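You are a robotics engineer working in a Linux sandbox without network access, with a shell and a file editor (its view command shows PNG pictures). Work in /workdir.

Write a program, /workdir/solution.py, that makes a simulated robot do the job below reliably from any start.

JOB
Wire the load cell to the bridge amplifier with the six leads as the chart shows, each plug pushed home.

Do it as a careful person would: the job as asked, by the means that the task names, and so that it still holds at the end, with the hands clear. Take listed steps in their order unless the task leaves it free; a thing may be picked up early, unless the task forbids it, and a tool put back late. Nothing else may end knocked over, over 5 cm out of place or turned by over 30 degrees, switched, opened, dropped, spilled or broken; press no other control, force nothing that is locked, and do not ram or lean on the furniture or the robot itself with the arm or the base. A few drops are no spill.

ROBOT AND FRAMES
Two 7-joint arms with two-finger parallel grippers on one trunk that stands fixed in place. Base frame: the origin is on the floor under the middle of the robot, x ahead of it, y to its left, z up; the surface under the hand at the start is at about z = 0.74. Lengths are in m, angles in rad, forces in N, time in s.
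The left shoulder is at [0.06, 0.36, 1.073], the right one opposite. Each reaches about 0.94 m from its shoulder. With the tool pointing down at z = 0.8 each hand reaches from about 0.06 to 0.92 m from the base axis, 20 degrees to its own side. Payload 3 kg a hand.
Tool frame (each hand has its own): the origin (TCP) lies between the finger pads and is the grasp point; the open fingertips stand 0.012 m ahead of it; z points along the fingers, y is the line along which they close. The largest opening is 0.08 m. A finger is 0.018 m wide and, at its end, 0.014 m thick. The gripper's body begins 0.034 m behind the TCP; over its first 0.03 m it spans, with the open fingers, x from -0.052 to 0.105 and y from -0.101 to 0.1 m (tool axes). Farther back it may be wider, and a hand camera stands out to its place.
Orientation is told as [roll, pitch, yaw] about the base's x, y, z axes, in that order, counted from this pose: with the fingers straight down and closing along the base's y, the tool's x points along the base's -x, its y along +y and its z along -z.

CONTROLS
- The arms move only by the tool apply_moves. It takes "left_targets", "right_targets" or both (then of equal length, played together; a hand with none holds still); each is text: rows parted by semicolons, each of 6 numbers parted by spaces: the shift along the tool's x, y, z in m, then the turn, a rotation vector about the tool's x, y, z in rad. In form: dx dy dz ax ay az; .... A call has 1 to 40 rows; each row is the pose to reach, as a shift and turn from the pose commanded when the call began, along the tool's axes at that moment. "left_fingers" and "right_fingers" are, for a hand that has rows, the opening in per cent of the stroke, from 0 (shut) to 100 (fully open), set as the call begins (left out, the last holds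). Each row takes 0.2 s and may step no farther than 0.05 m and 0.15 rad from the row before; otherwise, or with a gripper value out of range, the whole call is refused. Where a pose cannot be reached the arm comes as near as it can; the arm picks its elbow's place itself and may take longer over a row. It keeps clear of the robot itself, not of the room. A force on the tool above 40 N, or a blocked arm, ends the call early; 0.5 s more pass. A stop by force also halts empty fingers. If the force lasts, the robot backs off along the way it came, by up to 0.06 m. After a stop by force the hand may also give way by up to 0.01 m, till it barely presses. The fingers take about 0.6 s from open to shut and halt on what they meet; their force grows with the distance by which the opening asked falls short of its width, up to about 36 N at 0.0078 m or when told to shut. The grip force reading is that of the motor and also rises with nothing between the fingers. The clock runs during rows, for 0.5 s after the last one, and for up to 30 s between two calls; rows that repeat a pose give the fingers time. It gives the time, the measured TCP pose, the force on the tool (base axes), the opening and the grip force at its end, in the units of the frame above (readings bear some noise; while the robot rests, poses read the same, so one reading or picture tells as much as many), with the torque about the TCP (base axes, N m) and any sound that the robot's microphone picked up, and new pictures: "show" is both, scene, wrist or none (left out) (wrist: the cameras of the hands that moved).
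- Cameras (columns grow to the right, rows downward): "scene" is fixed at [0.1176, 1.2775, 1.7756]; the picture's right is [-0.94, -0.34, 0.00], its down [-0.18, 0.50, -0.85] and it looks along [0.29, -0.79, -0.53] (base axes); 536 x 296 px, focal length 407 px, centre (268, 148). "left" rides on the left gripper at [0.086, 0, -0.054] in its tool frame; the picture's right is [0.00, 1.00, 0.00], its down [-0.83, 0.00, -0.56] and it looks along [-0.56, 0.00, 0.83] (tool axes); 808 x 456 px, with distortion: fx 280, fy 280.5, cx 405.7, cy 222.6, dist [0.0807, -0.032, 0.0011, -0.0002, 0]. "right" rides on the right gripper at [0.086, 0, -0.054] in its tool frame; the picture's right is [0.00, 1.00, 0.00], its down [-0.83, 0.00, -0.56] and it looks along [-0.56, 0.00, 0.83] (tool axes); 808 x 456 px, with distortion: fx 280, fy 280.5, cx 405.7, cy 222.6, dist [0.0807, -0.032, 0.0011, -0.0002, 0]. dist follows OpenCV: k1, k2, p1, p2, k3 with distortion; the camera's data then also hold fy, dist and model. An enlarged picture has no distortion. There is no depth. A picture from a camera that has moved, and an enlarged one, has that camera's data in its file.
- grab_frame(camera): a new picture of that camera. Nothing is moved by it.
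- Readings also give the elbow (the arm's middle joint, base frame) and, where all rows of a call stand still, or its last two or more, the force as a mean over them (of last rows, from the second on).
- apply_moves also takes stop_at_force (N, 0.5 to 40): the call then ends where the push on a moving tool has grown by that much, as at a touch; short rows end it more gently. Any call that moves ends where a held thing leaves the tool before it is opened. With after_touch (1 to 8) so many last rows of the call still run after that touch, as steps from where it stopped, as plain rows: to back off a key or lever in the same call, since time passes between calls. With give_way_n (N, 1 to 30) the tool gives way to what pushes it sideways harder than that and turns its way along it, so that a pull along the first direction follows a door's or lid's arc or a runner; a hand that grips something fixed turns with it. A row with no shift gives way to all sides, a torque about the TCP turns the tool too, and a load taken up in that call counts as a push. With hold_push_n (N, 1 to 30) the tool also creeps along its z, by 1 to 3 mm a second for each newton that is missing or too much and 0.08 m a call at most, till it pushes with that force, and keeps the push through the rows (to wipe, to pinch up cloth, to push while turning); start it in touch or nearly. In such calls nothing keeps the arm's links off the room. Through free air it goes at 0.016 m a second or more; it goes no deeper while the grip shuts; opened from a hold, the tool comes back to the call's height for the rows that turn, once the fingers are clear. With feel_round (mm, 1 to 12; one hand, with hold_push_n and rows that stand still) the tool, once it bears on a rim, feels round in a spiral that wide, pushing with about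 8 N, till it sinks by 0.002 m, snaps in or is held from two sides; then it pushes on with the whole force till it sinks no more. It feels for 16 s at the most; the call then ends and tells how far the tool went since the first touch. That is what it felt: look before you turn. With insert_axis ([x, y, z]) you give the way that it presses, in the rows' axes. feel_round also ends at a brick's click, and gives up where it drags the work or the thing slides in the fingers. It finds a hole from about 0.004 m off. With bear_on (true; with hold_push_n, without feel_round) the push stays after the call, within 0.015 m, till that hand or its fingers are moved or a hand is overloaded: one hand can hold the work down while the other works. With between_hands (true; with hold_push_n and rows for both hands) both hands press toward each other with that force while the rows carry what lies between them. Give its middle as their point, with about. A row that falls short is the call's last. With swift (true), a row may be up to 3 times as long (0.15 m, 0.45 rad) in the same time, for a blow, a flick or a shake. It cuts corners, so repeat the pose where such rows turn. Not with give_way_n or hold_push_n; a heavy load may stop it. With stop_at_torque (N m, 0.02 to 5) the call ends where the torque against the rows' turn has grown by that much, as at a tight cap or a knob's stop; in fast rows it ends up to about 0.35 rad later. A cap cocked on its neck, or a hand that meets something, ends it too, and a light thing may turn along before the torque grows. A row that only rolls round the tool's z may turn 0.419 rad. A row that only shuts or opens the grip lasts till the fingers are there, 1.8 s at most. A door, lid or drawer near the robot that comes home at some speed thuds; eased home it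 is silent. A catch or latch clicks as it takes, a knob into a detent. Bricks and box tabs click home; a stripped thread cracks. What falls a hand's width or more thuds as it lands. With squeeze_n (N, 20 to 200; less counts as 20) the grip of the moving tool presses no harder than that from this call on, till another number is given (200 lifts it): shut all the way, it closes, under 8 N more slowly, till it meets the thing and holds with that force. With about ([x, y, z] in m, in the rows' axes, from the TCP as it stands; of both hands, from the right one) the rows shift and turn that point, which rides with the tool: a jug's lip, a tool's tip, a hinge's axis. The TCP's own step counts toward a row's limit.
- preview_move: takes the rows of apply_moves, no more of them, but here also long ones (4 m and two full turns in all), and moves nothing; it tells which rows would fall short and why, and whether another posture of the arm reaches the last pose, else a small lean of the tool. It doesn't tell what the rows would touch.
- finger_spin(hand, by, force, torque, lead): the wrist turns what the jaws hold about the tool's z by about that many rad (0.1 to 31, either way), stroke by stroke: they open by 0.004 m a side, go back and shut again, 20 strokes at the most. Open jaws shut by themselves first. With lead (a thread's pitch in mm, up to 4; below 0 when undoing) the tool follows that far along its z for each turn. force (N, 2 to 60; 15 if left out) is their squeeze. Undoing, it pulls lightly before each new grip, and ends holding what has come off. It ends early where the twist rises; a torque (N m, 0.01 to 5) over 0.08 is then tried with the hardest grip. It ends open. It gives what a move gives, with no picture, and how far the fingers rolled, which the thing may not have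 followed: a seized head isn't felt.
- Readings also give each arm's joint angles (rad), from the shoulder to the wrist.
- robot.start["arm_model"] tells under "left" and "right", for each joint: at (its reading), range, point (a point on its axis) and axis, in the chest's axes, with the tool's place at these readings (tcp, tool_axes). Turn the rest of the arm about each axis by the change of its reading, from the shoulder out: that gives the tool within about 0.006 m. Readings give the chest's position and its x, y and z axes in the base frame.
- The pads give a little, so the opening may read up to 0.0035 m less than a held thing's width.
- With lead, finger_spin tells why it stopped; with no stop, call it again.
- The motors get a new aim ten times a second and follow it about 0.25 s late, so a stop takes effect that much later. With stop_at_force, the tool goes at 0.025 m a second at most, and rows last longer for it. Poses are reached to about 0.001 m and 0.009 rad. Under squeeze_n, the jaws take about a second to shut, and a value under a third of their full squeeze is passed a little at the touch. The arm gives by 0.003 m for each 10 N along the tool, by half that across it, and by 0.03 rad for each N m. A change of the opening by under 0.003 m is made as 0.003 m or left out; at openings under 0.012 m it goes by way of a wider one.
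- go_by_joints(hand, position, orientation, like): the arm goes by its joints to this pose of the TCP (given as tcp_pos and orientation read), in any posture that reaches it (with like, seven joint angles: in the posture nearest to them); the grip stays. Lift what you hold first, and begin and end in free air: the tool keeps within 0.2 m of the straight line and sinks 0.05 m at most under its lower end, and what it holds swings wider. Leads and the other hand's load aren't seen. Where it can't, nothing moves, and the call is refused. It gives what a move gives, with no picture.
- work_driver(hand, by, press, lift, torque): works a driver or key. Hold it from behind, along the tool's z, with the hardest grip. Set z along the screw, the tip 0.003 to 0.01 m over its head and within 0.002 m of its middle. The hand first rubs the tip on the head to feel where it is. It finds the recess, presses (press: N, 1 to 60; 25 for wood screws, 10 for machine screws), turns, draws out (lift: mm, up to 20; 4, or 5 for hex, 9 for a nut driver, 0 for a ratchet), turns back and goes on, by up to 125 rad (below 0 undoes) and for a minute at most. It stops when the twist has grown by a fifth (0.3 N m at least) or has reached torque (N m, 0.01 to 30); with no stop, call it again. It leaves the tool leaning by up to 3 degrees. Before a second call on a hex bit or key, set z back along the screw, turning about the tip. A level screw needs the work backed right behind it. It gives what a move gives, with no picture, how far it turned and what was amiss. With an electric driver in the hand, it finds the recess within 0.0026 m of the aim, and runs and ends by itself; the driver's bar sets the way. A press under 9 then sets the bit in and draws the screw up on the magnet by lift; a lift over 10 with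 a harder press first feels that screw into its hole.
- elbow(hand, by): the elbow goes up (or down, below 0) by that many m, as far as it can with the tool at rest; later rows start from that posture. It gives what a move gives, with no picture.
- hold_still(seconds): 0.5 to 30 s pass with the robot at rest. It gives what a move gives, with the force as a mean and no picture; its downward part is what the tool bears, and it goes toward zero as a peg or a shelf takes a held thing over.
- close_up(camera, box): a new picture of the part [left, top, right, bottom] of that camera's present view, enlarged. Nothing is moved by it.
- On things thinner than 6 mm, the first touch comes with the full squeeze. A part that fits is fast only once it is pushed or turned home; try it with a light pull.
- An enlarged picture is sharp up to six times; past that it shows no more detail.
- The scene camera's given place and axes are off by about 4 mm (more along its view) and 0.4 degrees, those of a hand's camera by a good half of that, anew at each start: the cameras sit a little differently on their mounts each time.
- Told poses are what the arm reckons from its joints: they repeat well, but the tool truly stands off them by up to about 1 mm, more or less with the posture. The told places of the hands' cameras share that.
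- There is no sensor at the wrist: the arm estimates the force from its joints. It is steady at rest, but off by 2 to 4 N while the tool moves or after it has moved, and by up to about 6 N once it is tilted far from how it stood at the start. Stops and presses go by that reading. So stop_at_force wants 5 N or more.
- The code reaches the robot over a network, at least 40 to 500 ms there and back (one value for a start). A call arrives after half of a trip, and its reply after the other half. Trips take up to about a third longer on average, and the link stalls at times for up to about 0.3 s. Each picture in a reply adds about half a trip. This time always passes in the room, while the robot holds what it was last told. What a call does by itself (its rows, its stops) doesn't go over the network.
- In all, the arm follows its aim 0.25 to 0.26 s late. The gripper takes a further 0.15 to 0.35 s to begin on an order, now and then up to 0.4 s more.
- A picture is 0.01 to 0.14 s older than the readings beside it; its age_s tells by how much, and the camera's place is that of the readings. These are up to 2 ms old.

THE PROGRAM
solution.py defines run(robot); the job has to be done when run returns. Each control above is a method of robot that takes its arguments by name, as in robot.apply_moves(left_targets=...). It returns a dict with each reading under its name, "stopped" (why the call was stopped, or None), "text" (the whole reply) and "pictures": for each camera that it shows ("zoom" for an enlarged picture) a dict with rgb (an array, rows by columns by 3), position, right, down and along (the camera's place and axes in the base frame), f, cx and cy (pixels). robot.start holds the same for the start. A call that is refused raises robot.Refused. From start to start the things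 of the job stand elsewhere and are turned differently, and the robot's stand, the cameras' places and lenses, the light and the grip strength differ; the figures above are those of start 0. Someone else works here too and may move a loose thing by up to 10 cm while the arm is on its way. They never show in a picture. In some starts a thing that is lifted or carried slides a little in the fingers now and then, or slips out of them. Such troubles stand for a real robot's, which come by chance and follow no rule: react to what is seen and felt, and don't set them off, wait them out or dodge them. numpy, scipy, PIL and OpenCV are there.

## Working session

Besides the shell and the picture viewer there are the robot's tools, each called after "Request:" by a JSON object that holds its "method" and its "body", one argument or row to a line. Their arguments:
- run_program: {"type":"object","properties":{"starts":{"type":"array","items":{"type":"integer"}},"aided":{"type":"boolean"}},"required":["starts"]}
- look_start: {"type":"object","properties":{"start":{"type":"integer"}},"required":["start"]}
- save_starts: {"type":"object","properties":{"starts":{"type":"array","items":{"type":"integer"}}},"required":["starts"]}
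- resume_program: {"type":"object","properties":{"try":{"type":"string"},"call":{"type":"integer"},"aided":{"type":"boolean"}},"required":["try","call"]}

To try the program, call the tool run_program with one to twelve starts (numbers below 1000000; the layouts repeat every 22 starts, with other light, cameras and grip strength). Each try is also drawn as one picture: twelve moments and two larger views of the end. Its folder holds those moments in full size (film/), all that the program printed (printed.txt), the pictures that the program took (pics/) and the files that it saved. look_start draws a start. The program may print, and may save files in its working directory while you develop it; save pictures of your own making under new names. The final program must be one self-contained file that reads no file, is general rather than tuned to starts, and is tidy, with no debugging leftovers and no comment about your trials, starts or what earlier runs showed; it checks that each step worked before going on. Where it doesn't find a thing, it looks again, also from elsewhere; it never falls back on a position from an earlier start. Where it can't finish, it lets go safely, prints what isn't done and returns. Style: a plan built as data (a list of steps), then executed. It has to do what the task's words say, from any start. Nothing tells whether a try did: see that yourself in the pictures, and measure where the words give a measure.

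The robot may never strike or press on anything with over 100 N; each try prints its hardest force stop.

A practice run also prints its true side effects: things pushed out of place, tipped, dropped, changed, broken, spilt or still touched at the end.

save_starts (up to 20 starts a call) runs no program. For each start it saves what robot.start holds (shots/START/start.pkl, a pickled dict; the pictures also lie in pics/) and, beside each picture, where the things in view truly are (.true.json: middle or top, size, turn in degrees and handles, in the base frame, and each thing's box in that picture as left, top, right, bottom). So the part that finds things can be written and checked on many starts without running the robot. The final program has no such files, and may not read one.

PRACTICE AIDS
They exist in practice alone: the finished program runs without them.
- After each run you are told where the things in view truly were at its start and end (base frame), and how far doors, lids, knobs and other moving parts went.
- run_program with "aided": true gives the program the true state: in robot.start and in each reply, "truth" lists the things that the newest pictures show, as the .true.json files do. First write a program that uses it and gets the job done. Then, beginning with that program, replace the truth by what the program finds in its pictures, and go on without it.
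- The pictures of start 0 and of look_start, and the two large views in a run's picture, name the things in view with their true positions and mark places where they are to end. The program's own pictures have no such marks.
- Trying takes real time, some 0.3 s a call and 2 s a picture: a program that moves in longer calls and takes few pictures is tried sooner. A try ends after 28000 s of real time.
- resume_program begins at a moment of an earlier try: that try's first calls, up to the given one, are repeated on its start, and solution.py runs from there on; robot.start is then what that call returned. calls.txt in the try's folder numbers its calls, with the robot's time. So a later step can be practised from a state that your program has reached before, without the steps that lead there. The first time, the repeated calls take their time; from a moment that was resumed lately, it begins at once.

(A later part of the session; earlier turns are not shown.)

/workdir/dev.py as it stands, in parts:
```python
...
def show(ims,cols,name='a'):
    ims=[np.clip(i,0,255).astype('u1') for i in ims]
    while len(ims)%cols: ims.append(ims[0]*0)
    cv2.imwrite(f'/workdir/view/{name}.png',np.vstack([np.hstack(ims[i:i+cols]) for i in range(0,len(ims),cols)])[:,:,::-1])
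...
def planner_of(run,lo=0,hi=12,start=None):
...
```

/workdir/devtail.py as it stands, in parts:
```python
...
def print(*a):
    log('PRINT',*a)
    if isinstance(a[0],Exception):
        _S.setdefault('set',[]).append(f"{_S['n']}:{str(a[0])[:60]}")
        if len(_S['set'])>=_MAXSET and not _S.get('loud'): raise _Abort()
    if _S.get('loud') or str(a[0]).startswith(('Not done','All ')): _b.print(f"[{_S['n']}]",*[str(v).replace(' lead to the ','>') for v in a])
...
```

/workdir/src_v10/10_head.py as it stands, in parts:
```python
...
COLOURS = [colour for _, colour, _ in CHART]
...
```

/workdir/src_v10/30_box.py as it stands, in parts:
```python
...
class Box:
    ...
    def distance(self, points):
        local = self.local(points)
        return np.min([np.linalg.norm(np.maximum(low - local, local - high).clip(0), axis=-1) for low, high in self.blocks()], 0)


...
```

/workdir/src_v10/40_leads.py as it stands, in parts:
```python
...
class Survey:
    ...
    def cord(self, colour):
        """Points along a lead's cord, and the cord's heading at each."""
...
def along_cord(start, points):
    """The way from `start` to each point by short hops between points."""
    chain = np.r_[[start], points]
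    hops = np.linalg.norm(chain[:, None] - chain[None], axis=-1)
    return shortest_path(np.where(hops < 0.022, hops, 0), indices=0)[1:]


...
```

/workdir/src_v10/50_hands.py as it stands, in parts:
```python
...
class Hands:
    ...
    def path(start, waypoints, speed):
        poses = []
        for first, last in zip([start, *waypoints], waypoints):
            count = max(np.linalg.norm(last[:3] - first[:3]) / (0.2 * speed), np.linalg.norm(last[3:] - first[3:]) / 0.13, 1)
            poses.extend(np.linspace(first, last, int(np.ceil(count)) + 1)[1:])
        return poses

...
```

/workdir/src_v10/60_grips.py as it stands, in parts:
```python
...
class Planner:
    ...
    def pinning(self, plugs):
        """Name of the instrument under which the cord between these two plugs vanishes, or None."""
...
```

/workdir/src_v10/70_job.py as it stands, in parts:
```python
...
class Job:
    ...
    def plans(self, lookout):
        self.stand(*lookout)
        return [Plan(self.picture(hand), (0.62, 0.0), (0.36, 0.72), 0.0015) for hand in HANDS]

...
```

```bash
cd /workdir && cat src/65_held.py src/68_plugging.py; cat dev.py devtail.py lg.sh mk.sh final.py; ls runs/064_start167 | head -20
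```

```text
# ---------------------------------------------------------------- a plug between the fingers

# In the tool frame, y towards the viewer: the outer face of the near fingertip, and the edges of the two dark pads.
FINGERTIP = 0.001 * np.array([(x, 19.3, z) for x, z in ((-8.9, -5), (-8.9, 9.3), (-6, 12), (6, 12), (8.9, 9.3), (8.9, -5))])
PAD_EDGES = 0.001 * np.array([((9, 14.6, -5.6), (9, 14.6, 8)), ((9, -14.6, -5.6), (9, -14.6, 0)),
                              ((9, -14.6, -5.6), (7, -14.6, -5.6)), ((7, -14.6, -5.6), (5, -14.6, -5.6))])

# Places along a plug's pin, body, sleeve and cord, and the radius at each.
PROFILE = 0.001 * np.r_[np.linspace((17.5, 1.85), (26, 1.85), 7), np.linspace((-13.5, 6), (13.5, 6), 16),
                        np.linspace((-15.7, 3.8), (-22.5, 2.7), 7), [(-24.5, 1.8), (-26, 1.8)]]


def outline_contrast(picture, points, normals, shifts):
    """How plainly the picture has edges along an outline, for each of its shifts."""
    moved = points + shifts[:, None]
    inner, outer = (np.log(picture.sample(moved + gap * normals) + 12) for gap in (-0.0003, 0.0003))
    contrast = np.tanh(np.linalg.norm(inner - outer, axis=-1) / 0.3)
    return np.where(picture.sample(moved, picture.hidden) > 0, 0.45, contrast).mean(1)


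def spread(first, second, reaches, step):
    """Shifts on a grid along two directions."""
    a, b = np.meshgrid(*(np.arange(-reach, reach + step / 2, step) for reach in reaches))
    return a.reshape(-1, 1) * first + b.reshape(-1, 1) * second


def tie_to_fingers(picture, tool):
    """Shift a picture of the other hand till that hand's fingers are where its arm has them; hide the near one."""
    axes = attitude(*tool[3:])
    sight = picture.position - tool[:3]
    axes = axes * [1, np.sign(sight @ axes[:, 1]), 1]
    first, last = (tool[:3] + np.r_[ends, PAD_EDGES[:, i]] @ axes.T for i, ends in enumerate((FINGERTIP[:-1], FINGERTIP[1:])))
    normals = np.tile([unit(np.cross(run, sight)) for run in last - first], (6, 1))
    shifts = spread(axes[:, 0], axes[:, 2], (0.004, 0.004), 0.00015)
    scores = outline_contrast(picture, np.linspace(first, last, 8)[1:-1].reshape(-1, 3), normals, shifts)
    picture.position = picture.position - shifts[np.argmax(scores - ((shifts / 0.015) ** 2).sum(1))]
    finger = np.r_[FINGERTIP, FINGERTIP - [0, 0, 0.02]] * [1.07, 1, 1.05]
    picture.hide(tool[:3] + np.r_[finger, finger - [0, 0.014, 0]] @ axes.T)


def plug_outline(middle, axis, eye):
    """Points and outward normals along the outline of a plug that is seen from the side and a little behind."""
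    across = unit(np.cross(axis, middle - eye))
    flanks = np.array([across, -across])[:, None]
    turn = np.linspace(0.7, np.pi - 0.7, 8)[:, None]
    ends = [middle + along * axis + radius * (np.cos(turn) * across + np.sin(turn) * bulge)
            for along, radius, bulge in ((0.0146, 0.0055, np.cross(axis, across)), (0.0263, 0.00185, axis))]
    points = np.concatenate([*(middle + PROFILE[:, :1] * axis + PROFILE[:, 1:] * flanks), *ends])
    return points, np.concatenate([*np.repeat(flanks, len(PROFILE), 1), *[0.5 * np.cos(turn) * across + axis] * 2])


def held_plug(picture, tool):
    """How a plug lies in the fingers, seen from the side: its shift and pitch against a good grip, and how plainly."""
    picture.rgb = cv2.GaussianBlur(picture.rgb, (0, 0), 1.2)
    tie_to_fingers(picture, tool)
    ahead, _, up = level = attitude(0, TILT) @ attitude(*tool[3:]).T
    middle = tool[:3] + GRIP_BEHIND * ahead - GRIP_HEIGHT * up
    best = (0, np.zeros(3), 0.0)
    for pitches, reaches, step in ((np.arange(-30, 30.1, 1.2), (0.008, 0.004), 0.0004), (np.arange(-1.5, 1.6, 0.25), (0.0008, 0.0006), 0.0001)):
        shifts = best[1] + spread(ahead, up, reaches, step)
        for pitch in best[2] + rad(pitches):
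            outline = plug_outline(middle, np.cos(pitch) * ahead + np.sin(pitch) * up, picture.position)
            scores = outline_contrast(picture, *outline, shifts)
            if scores.max() > best[0]:
                best = scores.max(), shifts[scores.argmax()], pitch
    return np.r_[level @ best[1], best[2]], best[0]


# ---------------------------------------------------------------- pushing a plug home

PUSH = 8.5                                      # less than it takes to shift the amplifier
TWIST = rad(11)
SWAY = np.array([0.55, 1, 0.55, 0, -0.55, -1, -0.55, 0])
FIRM_LIE = np.array([0, 0, 0.002, rad(-6)])     # deeper in the fingers than a plug can be taken off the bench
STAYS = 0.007                                   # a plug that is this near home stays in when it is let go


class Plugging:
    """One plug's way into its socket.

    Pushed straight, a plug goes so stiffly that the light amplifier would slide off. So it is twisted to and fro
    about its pin under a gentle push, while the hand gives way sideways.
    """

    def __init__(self, hands, hand, boxes, name, index):
        self.hands, self.hand, self.box, self.index = hands, hand, boxes[name], index
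        self.obstacles = [replace(box, filled=box.filled - {index}) if box is self.box else box for box in boxes.values()]
        self.socket = self.box.sockets()[index]
        self.axes = np.array([self.box.inward, self.box.leftward, UP])
        self.snaps, self.unloaded = hands.heard.count("snap"), hands.force(hand)

    @property
    def pose(self):
        return self.hands.pose(self.hand)

    @property
    def snapped(self):
        return self.hands.heard.count("snap") > self.snaps

    @property
    def push(self):
        return self.axes @ (self.unloaded - self.hands.force(self.hand))

    def move(self, *waypoints, **options):
        return self.hands.move(self.hand, *waypoints, **options)

    def rolled(self, start, roll):
        """The pose turned about the socket's axis to this roll."""
        turn = Rotation.from_rotvec((roll - start[5]) * self.box.inward)
        return pose(self.socket + turn.apply(start[:3] - self.socket), start[3], start[4], roll)

    def short_of(self, home):
        return self.axes @ (self.rolled(home, self.pose[5]) - self.pose)[:3]

    def swing(self, start):
        """The middle and the reach of the twisting for which the hand has room at this pose."""
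        def clear(roll):
            points = hand_points(self.rolled(start, roll))
            return points[:, 2].min() > BENCH + 0.004 and all(box.distance(points).min() > 0.001 for box in self.obstacles)

        rolls = [roll for roll in rad(np.arange(-23, 24, 2)) if clear(roll)] or [start[5]]
        reach = min(TWIST, np.ptp(rolls) / 2)
        return np.clip(0, rolls[0] + reach, rolls[-1] - reach), reach

    def twisting(self, step, middle, reach):
        """Poses that make a step (inward, leftward, up) while they roll the plug to and fro."""
        return [shifted(self.rolled(self.pose, roll), share * np.dot(step, self.axes))
                for share, roll in zip(np.linspace(0.3, 1, len(SWAY)), middle + reach * SWAY)]

    def home(self, lie):
        """The tool's pose with the plug home, rolled away from what stands beside the socket."""
        level = socket_pose(self.box, self.index, lie)
        return self.rolled(level, self.swing(level)[0])

    def settle(self, target):
        """Close in on a pose, against the friction in the joints."""
        for share in (1, 0.7):
            self.move(self.pose + share * (target - self.pose), speed=0.006)
        self.unloaded = self.hands.force(self.hand)

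    def feed(self, home):
        """Work the plug on till it snaps in, misses the hole, slides in the fingers or leaves the hand no room."""
        trace = []
        for _ in range(22):
            (gap, _, low), (push, aside, _) = self.short_of(home), self.push
            middle, reach = self.swing(shifted(self.pose, 0.002 * self.box.inward))
            trace.append(f"{gap*1000:.1f}:{push:.0f}" + (f"({np.degrees(middle):.0f}~{np.degrees(reach):.0f})" if abs(middle) > 0.01 or reach < TWIST - 0.01 else ""))
            if self.snapped or gap > PIN - 0.003 and push > 7 or gap < -0.005 or reach < rad(4) or abs(aside) > 11:
                break
            advance = np.clip(0.0005 * (PUSH + 1 - push), -0.001, 0.002)
            sway = (middle, reach) if gap < PIN - 0.003 else (home[5], 0)
            if not self.move(*self.twisting([advance, -0.0002 * aside * (push > 4), 0.6 * (low + 0.0003)], *sway)):
                break
        log("  push", *trace, "SNAP" if self.snapped else "NO", self.push.round(1), low)

    def enter(self, home):
        """Bring the pin into the hole and feed it; tells whether it is far enough in to be let go."""
        inward = self.box.inward
        if self.move(shifted(home, 0.02 * UP - (PIN + 0.008) * inward), shifted(home, -(PIN + 0.007) * inward), speed=0.05):
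            self.settle(shifted(home, -(PIN + 0.004) * inward))
            self.move(shifted(home, (0.002 - PIN) * inward), speed=0.012)
            self.feed(home)
        return self.snapped or self.short_of(home)[0] < STAYS

    def take_anew(self):
        """Grip a plug that droops in the socket, level it and feed it; tells whether there was one."""
        home = self.home(FIRM_LIE)
        level = shifted(home, -0.004 * self.box.inward)
        drooped = level + pose(-0.0014 * UP, tilt=rad(3))
        self.move(opening=0.018)
        self.move(shifted(drooped, (self.pose - drooped)[2] / 2 * UP), drooped, speed=0.02)
        self.settle(drooped)
        self.move(opening=0)
        found = self.hands.opening(self.hand) > 0.009
        if found:
            self.move(level, speed=0.003)
            self.feed(home)
        return found

    def withdraw(self, home):
        """Work the pin out again, but rather leave it than drag the instrument along; tells whether it is out."""
        for _ in range(8):
            if self.short_of(home)[0] > PIN + 0.002:
                return True
            self.move(*self.twisting([-np.clip(0.0005 * (PUSH + self.push[0]), 0, 0.004), 0, 0], *self.swing(self.pose)))
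        return False


import glob,pickle,json,time,sys
exec(compile(''.join(open(f).read() for f in sorted(glob.glob('/workdir/src/*.py'))),'/workdir/build.py','exec'))
open('/workdir/build.py','w').write(''.join(open(f).read() for f in sorted(glob.glob('/workdir/src/*.py'))))
np.set_printoptions(precision=4,suppress=True,linewidth=200)
def L(f): return pickle.load(open(f,'rb'))
def P(f,cal=False):
    d=L(f)
    if 'error' in d: return Picture(d,d['error'],d['tool'])
    return Picture(d,mount_error(d,0.08),tool_pose(d)[1]) if cal else Picture(d)
def show(ims,cols,name='a'):
    ims=[np.clip(i,0,255).astype('u1') for i in ims]
    while len(ims)%cols: ims.append(ims[0]*0)
    cv2.imwrite(f'/workdir/view/{name}.png',np.vstack([np.hstack(ims[i:i+cols]) for i in range(0,len(ims),cols)])[:,:,::-1])
def Q(f):
    d=L(f);p=Picture.__new__(Picture);p.__dict__.update(d);p.rgb=cv2.imdecode(d['rgb'],1).astype('f4');p.hidden=cv2.imdecode(d['hidden'],0)
    p.boxes={k:Box(**v) for k,v in d['boxes'].items()};p.file=f;return p
def log(*a): print(*a)
Plug.__repr__=lambda p:f"<{p.colour} {p.centre[0]:.3f},{p.centre[1]:.3f} {np.degrees(p.yaw):.0f}d s{p.score:.2f}>"
class FakeRobot:
    def __init__(s,i): s.start=L(f'/workdir/shots/{i}/start.pkl')
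def planner_of(run,lo=0,hi=12,start=None):
    fs=[f for f in sorted(glob.glob(f'/workdir/runs/{run}/p*plans_*.pk')) if lo<=int(f.split('/')[-1][1:5])<=hi]
    ps=[Q(f) for f in fs]
    for p in ps:
        for box in p.boxes.values():
            for low, high in box.blocks(): p.hide(box.world(corners(low - 0.001, high + 0.001)))
    sv=Survey([Plan(p,(0.62,0.0),(0.36,0.72),0.0015) for p in ps])
    i=int(run.split('start')[1].split('_')[0]) if start is None else start
    return Planner(Hands(FakeRobot(i if i<40 else i%22)),ps[-1].boxes,sv,sv.seen,{},[]),ps


import time as _time, pickle as _pickle, builtins as _b
np.set_printoptions(precision=4, suppress=True, linewidth=200, legacy='1.25')
_T0=_time.time(); _S={'n':0,'t':0,'pics':0}; _F=open('log.txt','w'); _J=open('joints.txt','w')
_MAXSET=7
class _Abort(Exception): pass
def log(*a):
    _b.print(f"[{_S['n']} {_S['t']:.0f}s]",*[round(float(v),4) if isinstance(v,(float,np.floating)) else v for v in a],file=_F,flush=True)
def print(*a):
    log('PRINT',*a)
    if isinstance(a[0],Exception):
        _S.setdefault('set',[]).append(f"{_S['n']}:{str(a[0])[:60]}")
        if len(_S['set'])>=_MAXSET and not _S.get('loud'): raise _Abort()
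    if _S.get('loud') or str(a[0]).startswith(('Not done','All ')): _b.print(f"[{_S['n']}]",*[str(v).replace(' lead to the ','>') for v in a])
Plug.__repr__=lambda p:f"<{p.colour} {p.centre[0]:.3f},{p.centre[1]:.3f} {np.degrees(p.yaw):.0f}d s{p.score:.2f}>"
Grip.__repr__=lambda g:f"<{g.hand} {g.pose[0]:.3f},{g.pose[1]:.3f} {np.degrees(g.pose[3]):.0f}d/{np.degrees(g.pose[4]):.0f} cost {g.cost:.2f} tail {g.tail:.2f} {'back' if g.backward else ''}>"
class _Proxy:
    def __init__(s,r): s.r=r; s.start=r.start; s.Refused=r.Refused
    def __getattr__(s,k):
        f=getattr(s.r,k)
        def g(**kw):
            o=f(**kw); _S['n']+=1; _S['t']=o.get('time',_S['t']); _S['last']=o
            if 'left_elbow' in o: _b.print(_S['n'],*[f"{h} {o[h+'_tcp_pos']} {o[h+'_orientation']} e{o[h+'_elbow']} q{o[h+'_joint angles']} f{o[h+'_wrist_force']} w{o[h+'_grip_width']}" for h in HANDS],file=_J,flush=True)
            h=[l for l in o['text'].splitlines() if l.startswith('heard')]
            if o.get('stopped') or (h and 'snap' not in h[0]): log('   !',o.get('stopped'),h)
            return o
        return g
_picture=Hands.picture
def _pic(s,hand,around=None):
    p=_picture(s,hand,around); d=dict(p.__dict__); d['rgb']=cv2.imencode('.png',d['rgb'].astype('u1'))[1]; d['hidden']=cv2.imencode('.png',d['hidden'])[1]
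    d.update(hand=hand,pose=s.pose(hand),opening=s.opening(hand),truth=_S['last'].get('truth'),boxes={k:dict(v.__dict__) for k,v in _S['job'].boxes.items()},seated=set(_S['job'].seated))
    import sys; fr=sys._getframe(1)
    while fr.f_code.co_name in ('picture','<listcomp>','<dictcomp>'): fr=fr.f_back
    _pickle.dump(d,open(f"p{_S['n']:04d}_{fr.f_code.co_name}_{hand[0]}{'' if around is None else 'z'}.pk",'wb'))
    return p
Hands.picture=_pic
_init=Job.__init__
def _ji(s,r): _S['job']=s; _init(s,r)
Job.__init__=_ji
_run=run
def run(robot):
    try: _run(_Proxy(robot))
    except _Abort: _b.print('ABORT')
    finally:
        if 'job' in _S: j=_S['job'];_b.print(len(j.seated),'seated',j.hands.heard.count('snap'),j.hands.heard.count('pop'),_S.get('set'))
        log('real',_time.time()-_T0,'cpu',_time.process_time())
#!/bin/sh
# lg.sh run [from to] : condensed log
grep -v -E "^\[[0-9]+ [0-9]+s\] (landing|untwist|(red|blue|green|white|yellow|black) \[)|SNAP" runs/$1/log.txt | awk -v a=${2:-0} -v b=${3:-9999} '{n=substr($1,2)+0; if(n>=a&&n<=b)print}' | sed -e 's/the force on the tool changed by as much as was asked.*/ASKED/' -e 's/(the readings are from.*//' | cut -c1-260
#!/bin/sh
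# dev build: src + optional experiment + logging tail
cd /workdir; cat src/*.py $1 devtail.py > solution.py; python -m py_compile solution.py
import glob,re,ast
s=''.join(open(f).read() for f in sorted(glob.glob('/workdir/src/*.py')))
s=''.join(l for l in s.splitlines(True) if not re.match(r'\s*(log\(|trace\b|if known and .*: log\()',l))
s=s.replace('''            except Setback as trouble:
                if self.hands.holds''','''            except Setback:
                if self.hands.holds''')
s=re.sub(r'\n{4,}','\n\n\n',s).rstrip()+'\n'
assert not re.search(r'(?<![.\w])log\(',s)
t=ast.parse(s)
for n in ast.walk(t):
    names=[n.name] if isinstance(n,(ast.FunctionDef,ast.ClassDef)) else [(a.asname or a.name) for a in n.names] if isinstance(n,(ast.Import,ast.ImportFrom)) else [n.id] if isinstance(n,ast.Name) and isinstance(n.ctx,ast.Store) else []
    for k in names:
        if len(re.findall(r'\b'+k+r'\b',s))<2: print('unused',k)
open('/workdir/solution.py','w').write(s);print(len(s.splitlines()),'lines; longest',max(map(len,s.splitlines())))
calls.txt
film
film.png
joints.txt
log.txt
p0002_find_instruments_l.pk
p0003_find_instruments_r.pk
p0005_plans_l.pk
p0006_plans_r.pk
p0008_plans_l.pk
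p0009_plans_r.pk
p0011_plans_l.pk
p0012_plans_r.pk
p0014_plans_l.pk
p0015_plans_r.pk
p0017_plans_l.pk
p0018_plans_r.pk
p0020_aim_rz.pk
p0032_plans_l.pk
p0033_plans_r.pk
```

```bash
cd /workdir; ./lg.sh 064_start167; echo; ./lg.sh 064_start154 0 160; echo; ./lg.sh 064_start171; cat sheet.py
```

```text
[15 19s] order ['green', 'white', 'black', 'blue', 'yellow', 'red'] {('blue', 'white'): 2.9}
[18 23s] clear [<white 0.658,-0.256 80d s0.77>, <white 0.704,-0.261 80d s0.71>]
[18 23s] relocate <right 0.656,-0.265 60d/30 cost 0.70 tail 0.00 >
[36 71s] direct cell <right 0.679,0.004 52d/30 cost 1.60 tail 0.00 > 
[46 112s] box cell [0.0003 0.0018 0.0016] 0.0876
[49 118s] lie [ 0.3 -0.   0.   0.5] 0.7827
[69 159s] direct amplifier <right 0.645,0.009 -23d/30 cost 0.00 tail 0.00 > 
[80 188s] lie [-4.   0.   0.5  0.5] 0.7497
[103 237s] order ['white', 'black', 'blue', 'yellow', 'red'] {('blue', 'white'): 2.6}
[109 245s] direct cell <right 0.515,-0.191 86d/30 cost 0.00 tail 0.00 > 
[123 297s] lie [-5.1 -0.   1.1  0.5] 0.6438
[143 340s] direct amplifier <right 0.536,-0.175 -77d/30 cost 0.72 tail 0.00 > 
[154 371s] lie [-5.9  0.  -0.5  0.7] 0.6637
[173 410s] order ['black', 'blue', 'yellow', 'red'] {}
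[179 417s] direct amplifier <right 0.507,-0.077 50d/30 cost 0.16 tail 0.00 > 
[193 469s] lie [-0.4 -0.  -0.2  0.5] 0.7223
[213 510s] direct cell <right 0.526,-0.049 70d/30 cost 0.00 tail 0.00 > 
[224 539s] lie [-0.3  0.   0.6  0.5] 0.7495
[245 584s] order ['blue', 'yellow', 'red'] {}
[251 591s] direct cell <right 0.616,-0.367 116d/30 cost 0.00 tail 0.00 > 
[265 650s] lie [-0.8  0.   1.   0.7] 0.7377
[287 697s] relocate <left 0.514,-0.025 -65d/10 cost 1.71 tail 0.04 >
[300 729s] direct amplifier <right 0.493,-0.005 -58d/30 cost 0.69 tail 0.00 > 
[311 758s] lie [-3.5  0.   0.5 -0. ] 0.7186
[330 797s] order ['yellow', 'red'] {}
[339 813s] direct cell <left 0.615,0.290 87d/30 cost 1.31 tail 0.00 > 
[353 869s] lie [3.1 0.  0.2 0.5] 0.7728
[370 903s] direct amplifier <right 0.561,0.038 133d/30 cost 0.00 tail 0.00 > 
[381 935s] lie [-1.6 -0.   0.5 -0.3] 0.7374
[403 982s] direct cell <left 0.723,0.310 103d/30 cost 1.93 tail 0.00 > 
[409 999s]    ! stopped in row 2 (left hand): ASKED
[413 1005s] trouble the red lead did not come up freely
[413 1005s] PRINT the red lead did not come up freely
[419 1018s] inspect 10 10 10 0
[422 1022s] relocate <left 0.758,0.340 -77d/0 cost 1.70 tail 0.00 back>
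[428 1041s]    ! stopped in row 3 (left hand): ASKED
[432 1048s] PRINT the red lead did not come up freely
[436 1056s] inspect 10 10 10 0
[439 1060s] relocate <left 0.753,0.353 -86d/0 cost 1.00 tail 0.00 back>
[445 1078s]    ! stopped in row 2 (left hand): ASKED
[449 1085s] PRINT the red lead did not come up freely
[453 1093s] inspect 10 10 10 0
[456 1097s] relocate <left 0.755,0.315 -79d/10 cost 1.70 tail 0.04 back>
[462 1114s]    ! stopped in row 2 (left hand): ASKED
[466 1120s] PRINT the red lead did not come up freely
[469 1124s] inspect 10 10 10 0
[472 1128s] relocate <left 0.733,0.278 -67d/10 cost 1.71 tail 0.04 back>
[478 1145s]    ! stopped in row 1 (left hand): ASKED
[482 1151s] PRINT the red lead did not come up freely
[486 1159s] inspect 10 10 10 0
[489 1163s] relocate <left 0.760,0.298 -63d/10 cost 1.79 tail 0.06 back>
[495 1179s]    ! stopped in row 2 (left hand): ASKED
[499 1186s] PRINT the red lead did not come up freely
[503 1194s] inspect 10 10 10 0
[506 1198s] relocate <left 0.737,0.261 -65d/10 cost 1.80 tail 0.06 back>
[512 1214s]    ! stopped in row 1 (left hand): ASKED
[516 1220s] PRINT the red lead did not come up freely
[516 1220s] real 1833.6632 cpu 42.628

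[15 13s] draw out [<red 0.668,0.255 128d s0.64>, <red 0.706,0.282 129d s0.63>] <left 0.668,0.255 -52d/0 cost 1.62 tail 0.00 back> [0.3795 0.5459] [0.4115 0.4516] [0.0688 0.0512 0.006 ] 2
[30 47s]    ! stopped in row 1 (left hand): ASKED
[30 47s] drawn False [ 0.286  -0.2886 -0.0009 -0.0013 -0.002   0.002 ] [-2.8  1.6  0.7] [11.5  7.9 -1.4]
[41 76s] box cell [-0.0081 -0.0015  0.    ] 4.4314
[50 84s] PRINT the red lead still runs under the cell
[55 94s] inspect 0 0 0 0
[58 96s] draw out [<red 0.662,0.255 124d s0.64>, <red 0.705,0.281 127d s0.63>] <left 0.683,0.221 -68d/10 cost 2.08 tail 0.04 back> [0.3874 0.4872] [0.4389 0.4165] [0.0688 0.0414 0.006 ] 2
[73 132s]    ! stopped in row 2 (left hand): ASKED
[73 132s] drawn False [ 0.2644 -0.2385  0.0005 -0.0018  0.0015  0.    ] [-2.8  2.8  1.4] [-11.3  -2.3  -0.5]
[84 160s] box cell [0.0125 0.0119 0.0001] -5.7144
[95 173s] PRINT the red lead still runs under the cell
[100 182s] inspect 0 0 0 0
[103 185s] draw out [<red 0.637,0.280 136d s0.64>, <red 0.706,0.281 130d s0.62>] <left 0.637,0.280 -44d/0 cost 1.31 tail 0.00 back> [0.3795 0.5456] [0.4115 0.4513] [0.0587 0.0648 0.006 ] 2
[118 234s] drawn True [-0.0004 -0.0002 -0.0003 -0.0013  0.      0.004 ] [-1.2  1.   1.2] [-13.3   3.    0. ]
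[143 280s] order ['green', 'black', 'white', 'blue', 'red', 'yellow'] {('yellow', 'red'): 1.3, ('black', 'green'): 0.3}
[146 283s] clear [<black 0.652,-0.020 83d s0.71>, <black 0.607,-0.014 82d s0.67>]
[146 283s] relocate <right 0.606,-0.023 82d/30 cost 0.00 tail 0.00 >

[15 18s] order ['blue', 'white', 'green', 'black', 'yellow', 'red'] {('green', 'blue'): 0.3}
[18 22s] clear [<green 0.638,-0.031 119d s0.71>, <green 0.682,-0.012 118d s0.70>]
[18 22s] relocate <left 0.638,-0.031 -61d/0 cost 1.00 tail 0.00 back>
[36 73s] direct amplifier <right 0.602,-0.138 135d/30 cost 0.02 tail 0.00 > 
[49 125s] lie [0.7 0.  0.5 1.4] 0.6963
[75 180s] direct cell <left 0.599,0.012 -16d/30 cost 0.70 tail 0.00 > 
[86 206s] lie [-0.6 -0.   1.5 -1.2] 0.7347
[92 217s]   push 11.6:3 10.3:7 NO [ 7.5  0.8 -0.2] 0.0005
[97 225s] lie [-0.6 -0.   1.2 -0. ] 0.7397
[121 279s]   push 11.8:4 10.5:6 9.7:9 7.7:4 5.8:3 4.8:9 4.4:4 3.4:8 2.5:7 1.8:9 0.7:9 0.1:7 -1.1:10 -1.6:8 -2.2:8 -3.1:10 -3.7:8 -4.1:6 -4.9:9 -5.4:11 NO [10.6  2.  -7.6] 0.0001
[135 302s] order ['white', 'green', 'black', 'yellow', 'red'] {('black', 'green'): 1.6}
[144 319s] direct cell <right 0.609,-0.178 121d/30 cost 0.00 tail 0.00 > 
[157 367s] lie [1.  0.  0.  3.8] 0.6959
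[180 414s] direct amplifier <right 0.648,-0.195 -80d/30 cost 1.18 tail 0.00 > 
[191 442s] lie [0.6 0.  0.  3.3] 0.6408
[209 476s] order ['green', 'black', 'yellow', 'red'] {('black', 'green'): 1.6}
[218 492s] direct amplifier <right 0.654,-0.005 26d/30 cost 0.50 tail 0.00 > 
[223 504s] slip out 0.075 4
[232 541s] lie [ 0.   0.   0.2 -0.5] 0.741
[252 581s] relocate <right 0.627,-0.018 150d/10 cost 4.32 tail 0.06 >
[260 608s]    ! stopped in row 5 (right hand): ASKED
[265 614s] relocate <right 0.860,-0.375 -1d/10 cost 19.50 tail 0.08 back>
[267 620s] PRINT the green lead is not where it was seen
[268 624s]    ! None ['heard: thud']
[271 628s] inspect 5 5 5 0
[274 631s] direct cell <right 0.611,-0.472 8d/30 cost 0.62 tail 0.00 > 
[285 660s] lie [-0.6 -0.  -0.8 -1. ] 0.7701
[304 699s] order ['black', 'yellow', 'red'] {}
[313 708s] relocate <right 0.509,-0.082 88d/10 cost 4.31 tail 0.06 >
[326 741s] direct cell <left 0.509,-0.025 22d/30 cost 0.00 tail 0.00 > 
[339 789s] lie [-4.2 -0.   1.1 -0. ] 0.7511
[340 789s] box cell [-0.0018 -0.0005  0.0009] -0.6199
[360 830s] direct amplifier <left 0.507,-0.118 -59d/30 cost 0.00 tail 0.00 > 
[371 857s] lie [-1.2 -0.   1.1 -0. ] 0.7281
[392 902s] order ['yellow', 'red'] {}
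[398 908s] direct cell <left 0.533,0.270 60d/30 cost 0.02 tail 0.00 > 
[402 920s]    ! stopped in row 8 (left hand): ASKED
[412 968s] lie [-3.6  0.   1.4  0.2] 0.7438
[428 997s] direct amplifier <right 0.518,-0.101 -75d/30 cost 0.86 tail 0.00 > 
[439 1025s] lie [-0.9 -0.   0.1 -0. ] 0.7391
[457 1060s] direct cell <left 0.684,0.347 81d/30 cost 1.00 tail 0.00 > 
[471 1116s] lie [2.7 0.  1.  0.9] 0.7732
[491 1155s] relocate <left 0.568,0.233 -19d/10 cost 4.21 tail 0.04 >
[497 1171s]    ! stopped in row 3 (left hand): ASKED
[501 1178s] PRINT the red lead did not come up freely
[506 1187s] inspect 11 11 11 0
[509 1191s] relocate <left 0.650,0.213 -15d/10 cost 4.22 tail 0.04 back>
[513 1202s]    ! stopped in row 8 (left hand): ASKED
[515 1204s] PRINT the fingers did not close on the red lead alone
[519 1212s] inspect 11 11 11 0
[522 1216s] relocate <left 0.590,0.180 -124d/10 cost 4.24 tail 0.05 back>
[537 1259s] direct amplifier <right 0.551,0.163 -23d/30 cost 0.24 tail 0.00 > 
[548 1287s] lie [0.3 0.  0.8 0.5] 0.7138
[565 1318s] inspect 12 12 12 0
[571 1334s] inspect 12 12 12 0
[573 1342s] PRINT All twelve plugs are home.
[573 1342s] real 2319.7238 cpu 47.1373
from dev import *
# usage: sheet.py run [first last] : plan views of the surveys of a try
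run=sys.argv[1];lo,hi=(int(sys.argv[2]),int(sys.argv[3])) if len(sys.argv)>2 else (0,9999)
res=float(sys.argv[4]) if len(sys.argv)>4 else 0.0024
fs=[f for f in sorted(glob.glob(f'runs/{run}/p*plans_*.pk')) if lo<=int(f.split('/')[-1][1:5])<=hi]
X,Y=np.meshgrid(np.arange(0.90,0.32,-res),np.arange(0.52,-0.52,-res),indexing='ij');G=np.stack([X,Y,X*0+0.745],-1)
ims=[]
for a,b in zip(fs,fs[1:]):
    if not (a.endswith('l.pk') and b.endswith('r.pk')): continue
    m=np.where((Y>0)[...,None],Q(a).sample(G),Q(b).sample(G)).astype('u1').copy()
    cv2.putText(m,b.split('/')[-1][1:5],(5,20),0,0.6,(255,0,255),2);ims.append(m)
show(ims[:20],min(len(ims),int(1750/ims[0].shape[1])))
```

```bash
cd /workdir && cat > /tmp/p1.py <<'E'
from dev import *
pl,ps=planner_of('064_start167',0,12)
sv=pl.survey
for c in COLOURS:
    plugs=sv.plugs(c)[:3]
    print(c,plugs, pl.pinning(plugs[:2]) if len(plugs)>1 else None)
plugs=sv.plugs('red')[:2]
pts,_=sv.cord('red')
tr=np.array([along_cord(p.centre,pts) for p in plugs])
print(np.isfinite(tr).sum(1), np.isfinite(tr).all(0).sum(), [t[np.isfinite(t)].max() for t in tr])
best=np.argmin([np.where(p.seen,p.slant,np.inf) for p in sv.plans],0)
rgb=np.choose(best[...,None],[p.rgb for p in sv.plans]).copy()
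rgb[~sv.seen]*=0.4
im=cv2.resize(rgb,None,fx=4,fy=4)
o=sv.plans[0].origin
for p,t0,t1 in zip(pts,*tr):
    c=((p[:2]-o)/sv.step*4).astype(int)
    cv2.circle(im,(c[1],c[0]),2,(255*np.isfinite(t0),255*np.isfinite(t1),255),-1)
im=im[::-1,::-1]
show([im[100:1300,700:2100]],1)
E
python /tmp/p1.py
```

```text
red [<red 0.717,0.317 117d s0.72>, <red 0.758,0.339 117d s0.70>] None
blue [<blue 0.612,-0.359 119d s0.81>, <blue 0.653,-0.338 116d s0.80>, <blue 0.634,-0.403 -83d s0.30>] None
green [<green 0.682,0.011 67d s0.81>, <green 0.725,-0.004 69d s0.80>, <green 0.706,-0.058 -91d s0.27>] None
white [<white 0.703,-0.262 85d s0.82>, <white 0.657,-0.256 84d s0.80>] None
yellow [<yellow 0.612,0.299 107d s0.69>, <yellow 0.656,0.312 107d s0.66>] None
black [<black 0.476,-0.041 50d s0.78>, <black 0.512,-0.070 51d s0.74>] None
[30 34] 0 [np.float64(0.1312874153030032), np.float64(0.15692580526517108)]Traceback (most recent call last):
  File "/tmp/p1.py", line 18, in <module>
    cv2.circle(im,(c[1],c[0]),2,(255*np.isfinite(t0),255*np.isfinite(t1),255),-1)
    ~~~~~~~~~~^^^^^^^^^^^^^^^^^^^^^^^^^^^^^^^^^^^^^^^^^^^^^^^^^^^^^^^^^^^^^^^^^^^
cv2.error: OpenCV(4.12.0) :-1: error: (-5:Bad argument) in function 'circle'
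> Overload resolution failed:
>  - Scalar value for argument 'color' is not numeric
>  - Scalar value for argument 'color' is not numeric
```

```bash
cd /workdir && sed -i 's/(255\*np.isfinite(t0),255\*np.isfinite(t1),255)/(255*int(np.isfinite(t0)),255*int(np.isfinite(t1)),255)/; s/cv2.circle(im,(c\[1\],c\[0\])/cv2.circle(im,(int(c[1]),int(c[0]))/' /tmp/p1.py && python /tmp/p1.py
```

```text
red [<red 0.717,0.317 117d s0.72>, <red 0.758,0.339 117d s0.70>] None
blue [<blue 0.612,-0.359 119d s0.81>, <blue 0.653,-0.338 116d s0.80>, <blue 0.634,-0.403 -83d s0.30>] None
green [<green 0.682,0.011 67d s0.81>, <green 0.725,-0.004 69d s0.80>, <green 0.706,-0.058 -91d s0.27>] None
white [<white 0.703,-0.262 85d s0.82>, <white 0.657,-0.256 84d s0.80>] None
yellow [<yellow 0.612,0.299 107d s0.69>, <yellow 0.656,0.312 107d s0.66>] None
black [<black 0.476,-0.041 50d s0.78>, <black 0.512,-0.070 51d s0.74>] None
[30 34] 0 [np.float64(0.1312874153030032), np.float64(0.15692580526517108)]
```

View /workdir/view/a.png

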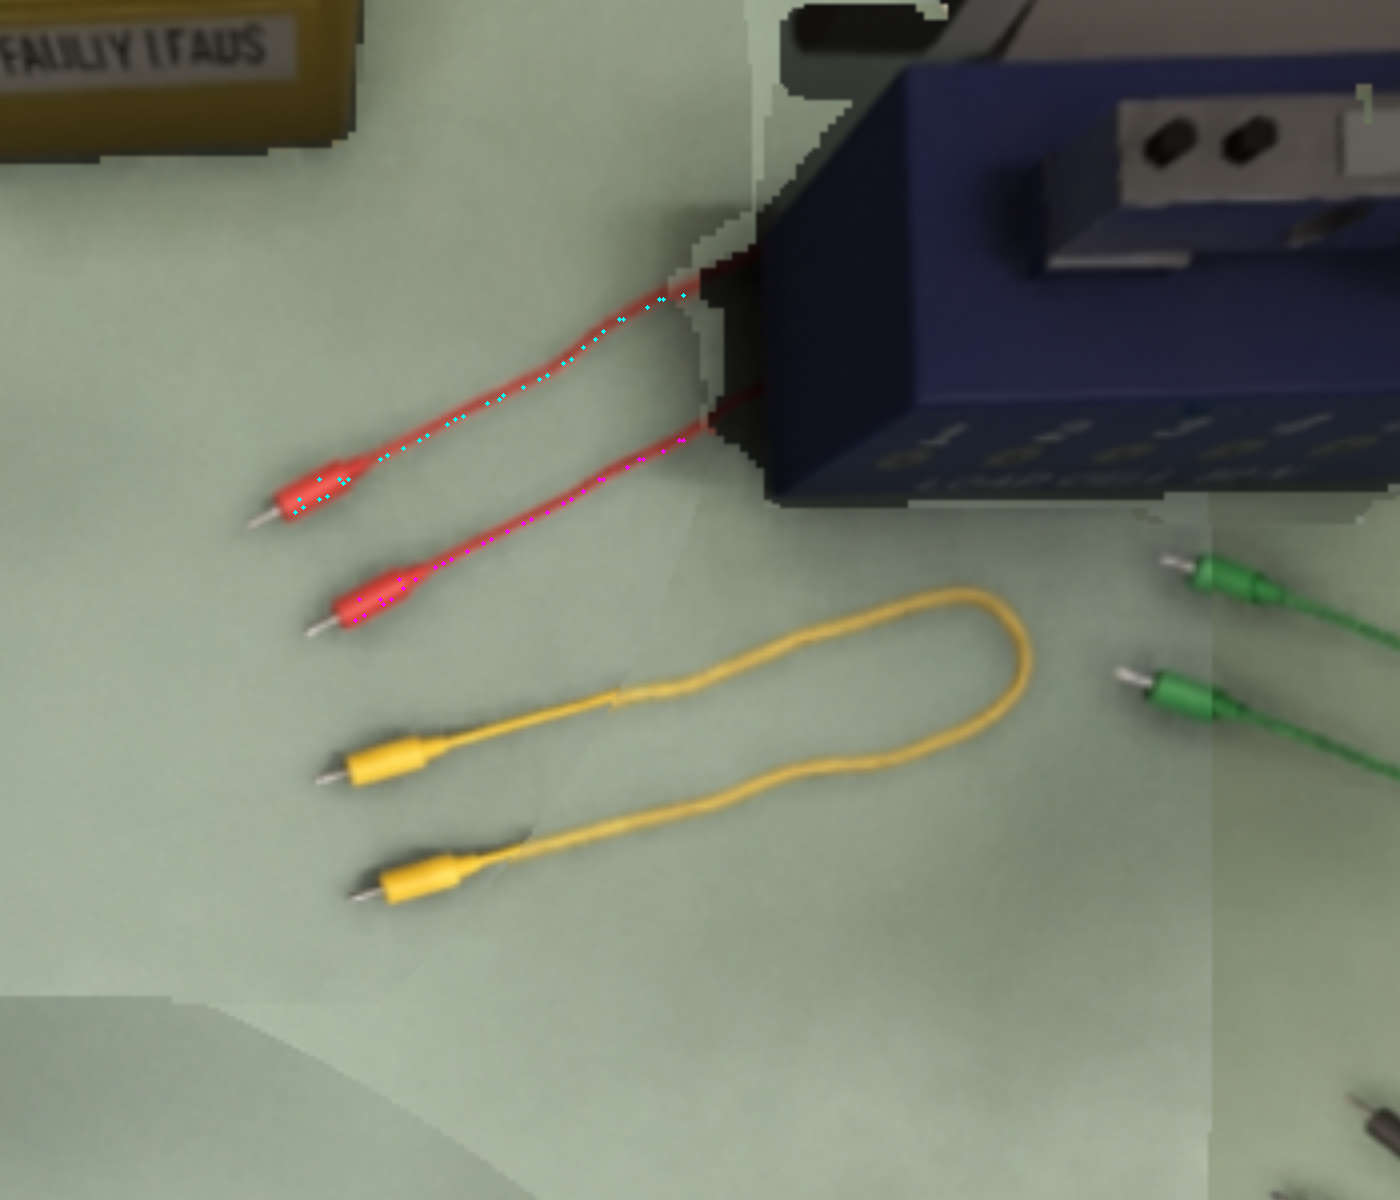

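```bash
cd /workdir; nproc; cat > /tmp/p2.py <<'E'
from dev import *
from multiprocessing import Pool
import os
def one(run):
    try:
        pl,ps=planner_of(run,0,12)
    except Exception as e: return run,None
    if len(ps)<6: return run,None
    sv=pl.survey;out=[]
    for c in COLOURS:
        plugs=sv.plugs(c)[:2]
        if len(plugs)<2: out.append((c,'one'));continue
        pts,_=sv.cord(c)
        tr=np.array([along_cord(p.centre,pts) for p in plugs]);f=np.isfinite(tr)
        if f.all(0).any(): continue
        g={n:[round(float(b.distance(pts[k]).min(initial=1)),3) for k in f] for n,b in pl.boxes.items()}
        n=min(g,key=lambda n:min(g[n]))
        out.append((c,n,g[n],[round(float(t[np.isfinite(t)].max(initial=0)),2) for t in tr]))
    return run,out
runs=[os.path.basename(r) for r in sorted(glob.glob('runs/0[456]*_start*')) if glob.glob(r+'/p0012_plans_r.pk')]
with Pool(8) as p: res=p.map(one,runs)
for r,o in sorted(res,key=lambda t:int(t[0].split('start')[1])%22):
    print(int(r.split('start')[1])%22,r,o)
E
timeout 550 python /tmp/p2.py
```

```text
2
0 047_start0 [('red', 'cell', [0.011, 0.018], [0.1, 0.1]), ('black', 'cell', [0.091, 0.136], [0.32, 0.16])]
0 048_start0 [('red', 'cell', [0.008, 0.017], [0.1, 0.1]), ('black', 'cell', [0.09, 0.136], [0.32, 0.16])]
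0 054_start110 [('red', 'cell', [0.006, 0.019], [0.1, 0.1]), ('black', 'cell', [0.099, 0.141], [0.32, 0.16])]
0 060_start132 [('red', 'cell', [0.011, 0.018], [0.1, 0.1]), ('black', 'cell', [0.135, 0.09], [0.16, 0.32])]
0 064_start154 [('red', 'cell', [0.014, 0.019], [0.09, 0.1]), ('black', 'cell', [0.135, 0.091], [0.16, 0.32])]
1 041_start1 [('red', 'cell', [0.01, 0.013], [0.34, 0.15])]
1 051_start23 [('red', 'cell', [0.012, 0.01], [0.33, 0.16])]
2 041_start2 []
2 047_start2 []
2 048_start2 []
2 054_start112 []
3 047_start3 [('red', 'cell', [0.023, 0.012], [0.06, 0.08]), ('green', 'amplifier', [0.015, 0.01], [0.26, 0.17])]
3 048_start3 [('red', 'cell', [0.021, 0.015], [0.07, 0.08]), ('green', 'amplifier', [0.015, 0.012], [0.26, 0.14])]
3 051_start25 [('red', 'cell', [0.021, 0.014], [0.07, 0.08]), ('green', 'amplifier', [0.014, 0.009], [0.26, 0.15])]
3 054_start113 [('red', 'cell', [0.029, 0.016], [0.06, 0.08]), ('green', 'amplifier', [0.014, 0.012], [0.26, 0.16])]
3 060_start135 [('red', 'cell', [0.026, 0.013], [0.06, 0.08]), ('green', 'amplifier', [0.014, 0.009], [0.26, 0.16])]
4 051_start26 [('blue', 'amplifier', [0.17, 0.19], [0.17, 0.31]), ('black', 'amplifier', [0.2, 0.194], [0.16, 0.31])]
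5 041_start5 [('red', 'cell', [0.013, 0.026], [0.16, 0.16]), ('green', 'amplifier', [0.012, 0.009], [0.23, 0.14]), ('white', 'amplifier', [0.068, 0.119], [0.4, 0.08])]
5 047_start5 [('red', 'cell', [0.006, 0.026], [0.17, 0.16]), ('green', 'amplifier', [0.012, 0.009], [0.23, 0.14]), ('white', 'amplifier', [0.068, 0.118], [0.41, 0.08])]
5 048_start5 [('red', 'cell', [0.011, 0.025], [0.16, 0.16]), ('green', 'amplifier', [0.012, 0.01], [0.23, 0.14]), ('white', 'amplifier', [0.069, 0.119], [0.4, 0.08])]
5 051_start27 [('red', 'cell', [0.011, 0.027], [0.16, 0.16]), ('green', 'amplifier', [0.012, 0.011], [0.23, 0.14]), ('white', 'amplifier', [0.067, 0.117], [0.4, 0.08])]
5 060_start137 [('red', 'cell', [0.006, 0.025], [0.17, 0.16]), ('green', 'amplifier', [0.014, 0.01], [0.23, 0.14])]
5 064_start159 [('red', 'cell', [0.01, 0.041], [0.16, 0.14]), ('green', 'amplifier', [0.014, 0.009], [0.23, 0.14]), ('white', 'amplifier', [0.117, 0.068], [0.08, 0.34])]
6 041_start6 []
6 048_start6 []
6 054_start116 []
7 047_start7 [('red', 'cell', [0.012, 0.015], [0.18, 0.21])]
7 051_start29 [('red', 'cell', [0.012, 0.027], [0.18, 0.2]), ('blue', 'amplifier', [0.108, 0.158], [0.24, 0.24]), ('white', 'amplifier', [0.037, 0.081], [0.4, 0.09])]
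8 051_start30 []
9 041_start9 [('green', 'amplifier', [0.012, 0.01], [0.23, 0.07])]
9 047_start9 [('green', 'amplifier', [0.012, 0.01], [0.23, 0.07])]
9 048_start9 [('green', 'amplifier', [0.012, 0.01], [0.23, 0.07])]
9 054_start119 [('green', 'amplifier', [0.012, 0.008], [0.23, 0.09])]
9 060_start141 [('green', 'amplifier', [0.012, 0.01], [0.23, 0.07])]
10 041_start10 []
10 048_start10 []
10 054_start120 []
10 060_start142 []
11 047_start11 [('red', 'cell', [0.016, 0.016], [0.23, 0.08]), ('black', 'amplifier', [0.255, 0.176], [0.11, 0.38])]
11 051_start33 [('red', 'cell', [0.017, 0.013], [0.23, 0.08]), ('black', 'amplifier', [0.255, 0.175], [0.11, 0.38])]
11 060_start143 [('red', 'cell', [0.015, 0.01], [0.23, 0.09]), ('black', 'cell', [0.192, 0.238], [0.02, 0.11])]
12 048_start12 []
12 054_start122 [('red', 'cell', [0.028, 0.016], [0.04, 0.06])]
12 060_start144 []
13 041_start13 [('red', 'cell', [0.028, 0.024], [0.16, 0.14])]
13 047_start13 [('red', 'cell', [0.026, 0.024], [0.16, 0.14])]
13 048_start13 [('red', 'cell', [0.027, 0.024], [0.16, 0.14]), ('blue', 'amplifier', [0.121, 0.101], [0.39, 0.09])]
13 054_start123 [('red', 'cell', [0.015, 0.016], [0.15, 0.18]), ('blue', 'amplifier', [0.121, 0.104], [0.39, 0.09])]
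13 064_start167 [('red', 'cell', [0.034, 0.032], [0.13, 0.16])]
14 051_start36 []
15 048_start15 [('red', 'cell', [0.01, 0.008], [0.28, 0.17]), ('green', 'amplifier', [0.013, 0.011], [0.26, 0.21])]
15 054_start125 [('red', 'cell', [0.011, 0.01], [0.27, 0.17]), ('green', 'amplifier', [0.02, 0.012], [0.25, 0.2])]
15 060_start147 [('red', 'cell', [0.009, 0.01], [0.28, 0.18]), ('green', 'amplifier', [0.01, 0.012], [0.27, 0.2])]
16 041_start16 [('red', 'cell', [0.014, 0.015], [0.24, 0.17])]
16 051_start38 [('red', 'cell', [0.009, 0.013], [0.24, 0.18])]
17 051_start39 [('green', 'amplifier', [0.056, 0.015], [0.14, 0.1])]
17 054_start127 [('green', 'amplifier', [0.057, 0.014], [0.15, 0.1])]
17 060_start149 [('blue', 'amplifier', [0.088, 0.081], [0.33, 0.16])]
17 064_start171 [('blue', 'amplifier', [0.087, 0.081], [0.33, 0.16])]
18 051_start40 [('black', 'amplifier', [0.186, 0.139], [0.13, 0.34])]
19 047_start19 [('red', 'cell', [0.011, 0.024], [0.13, 0.11])]
19 051_start41 [('red', 'cell', [0.011, 0.023], [0.13, 0.11])]
19 060_start151 [('red', 'cell', [0.012, 0.012], [0.13, 0.13])]
20 041_start20 [('red', 'cell', [0.012, 0.016], [0.21, 0.14])]
20 047_start20 [('red', 'cell', [0.012, 0.016], [0.22, 0.14])]
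20 054_start130 [('red', 'cell', [0.011, 0.016], [0.22, 0.14])]
20 060_start152 [('red', 'cell', [0.016, 0.01], [0.22, 0.15])]
21 041_start21 [('red', 'cell', [0.015, 0.012], [0.08, 0.08])]
21 048_start21 [('red', 'cell', [0.015, 0.013], [0.08, 0.08]), ('black', 'amplifier', [0.082, 0.063], [0.01, 0.47])]
21 054_start131 [('red', 'cell', [0.026, 0.014], [0.07, 0.08])]
21 060_start153 [('red', 'cell', [0.025, 0.017], [0.07, 0.07])]
```

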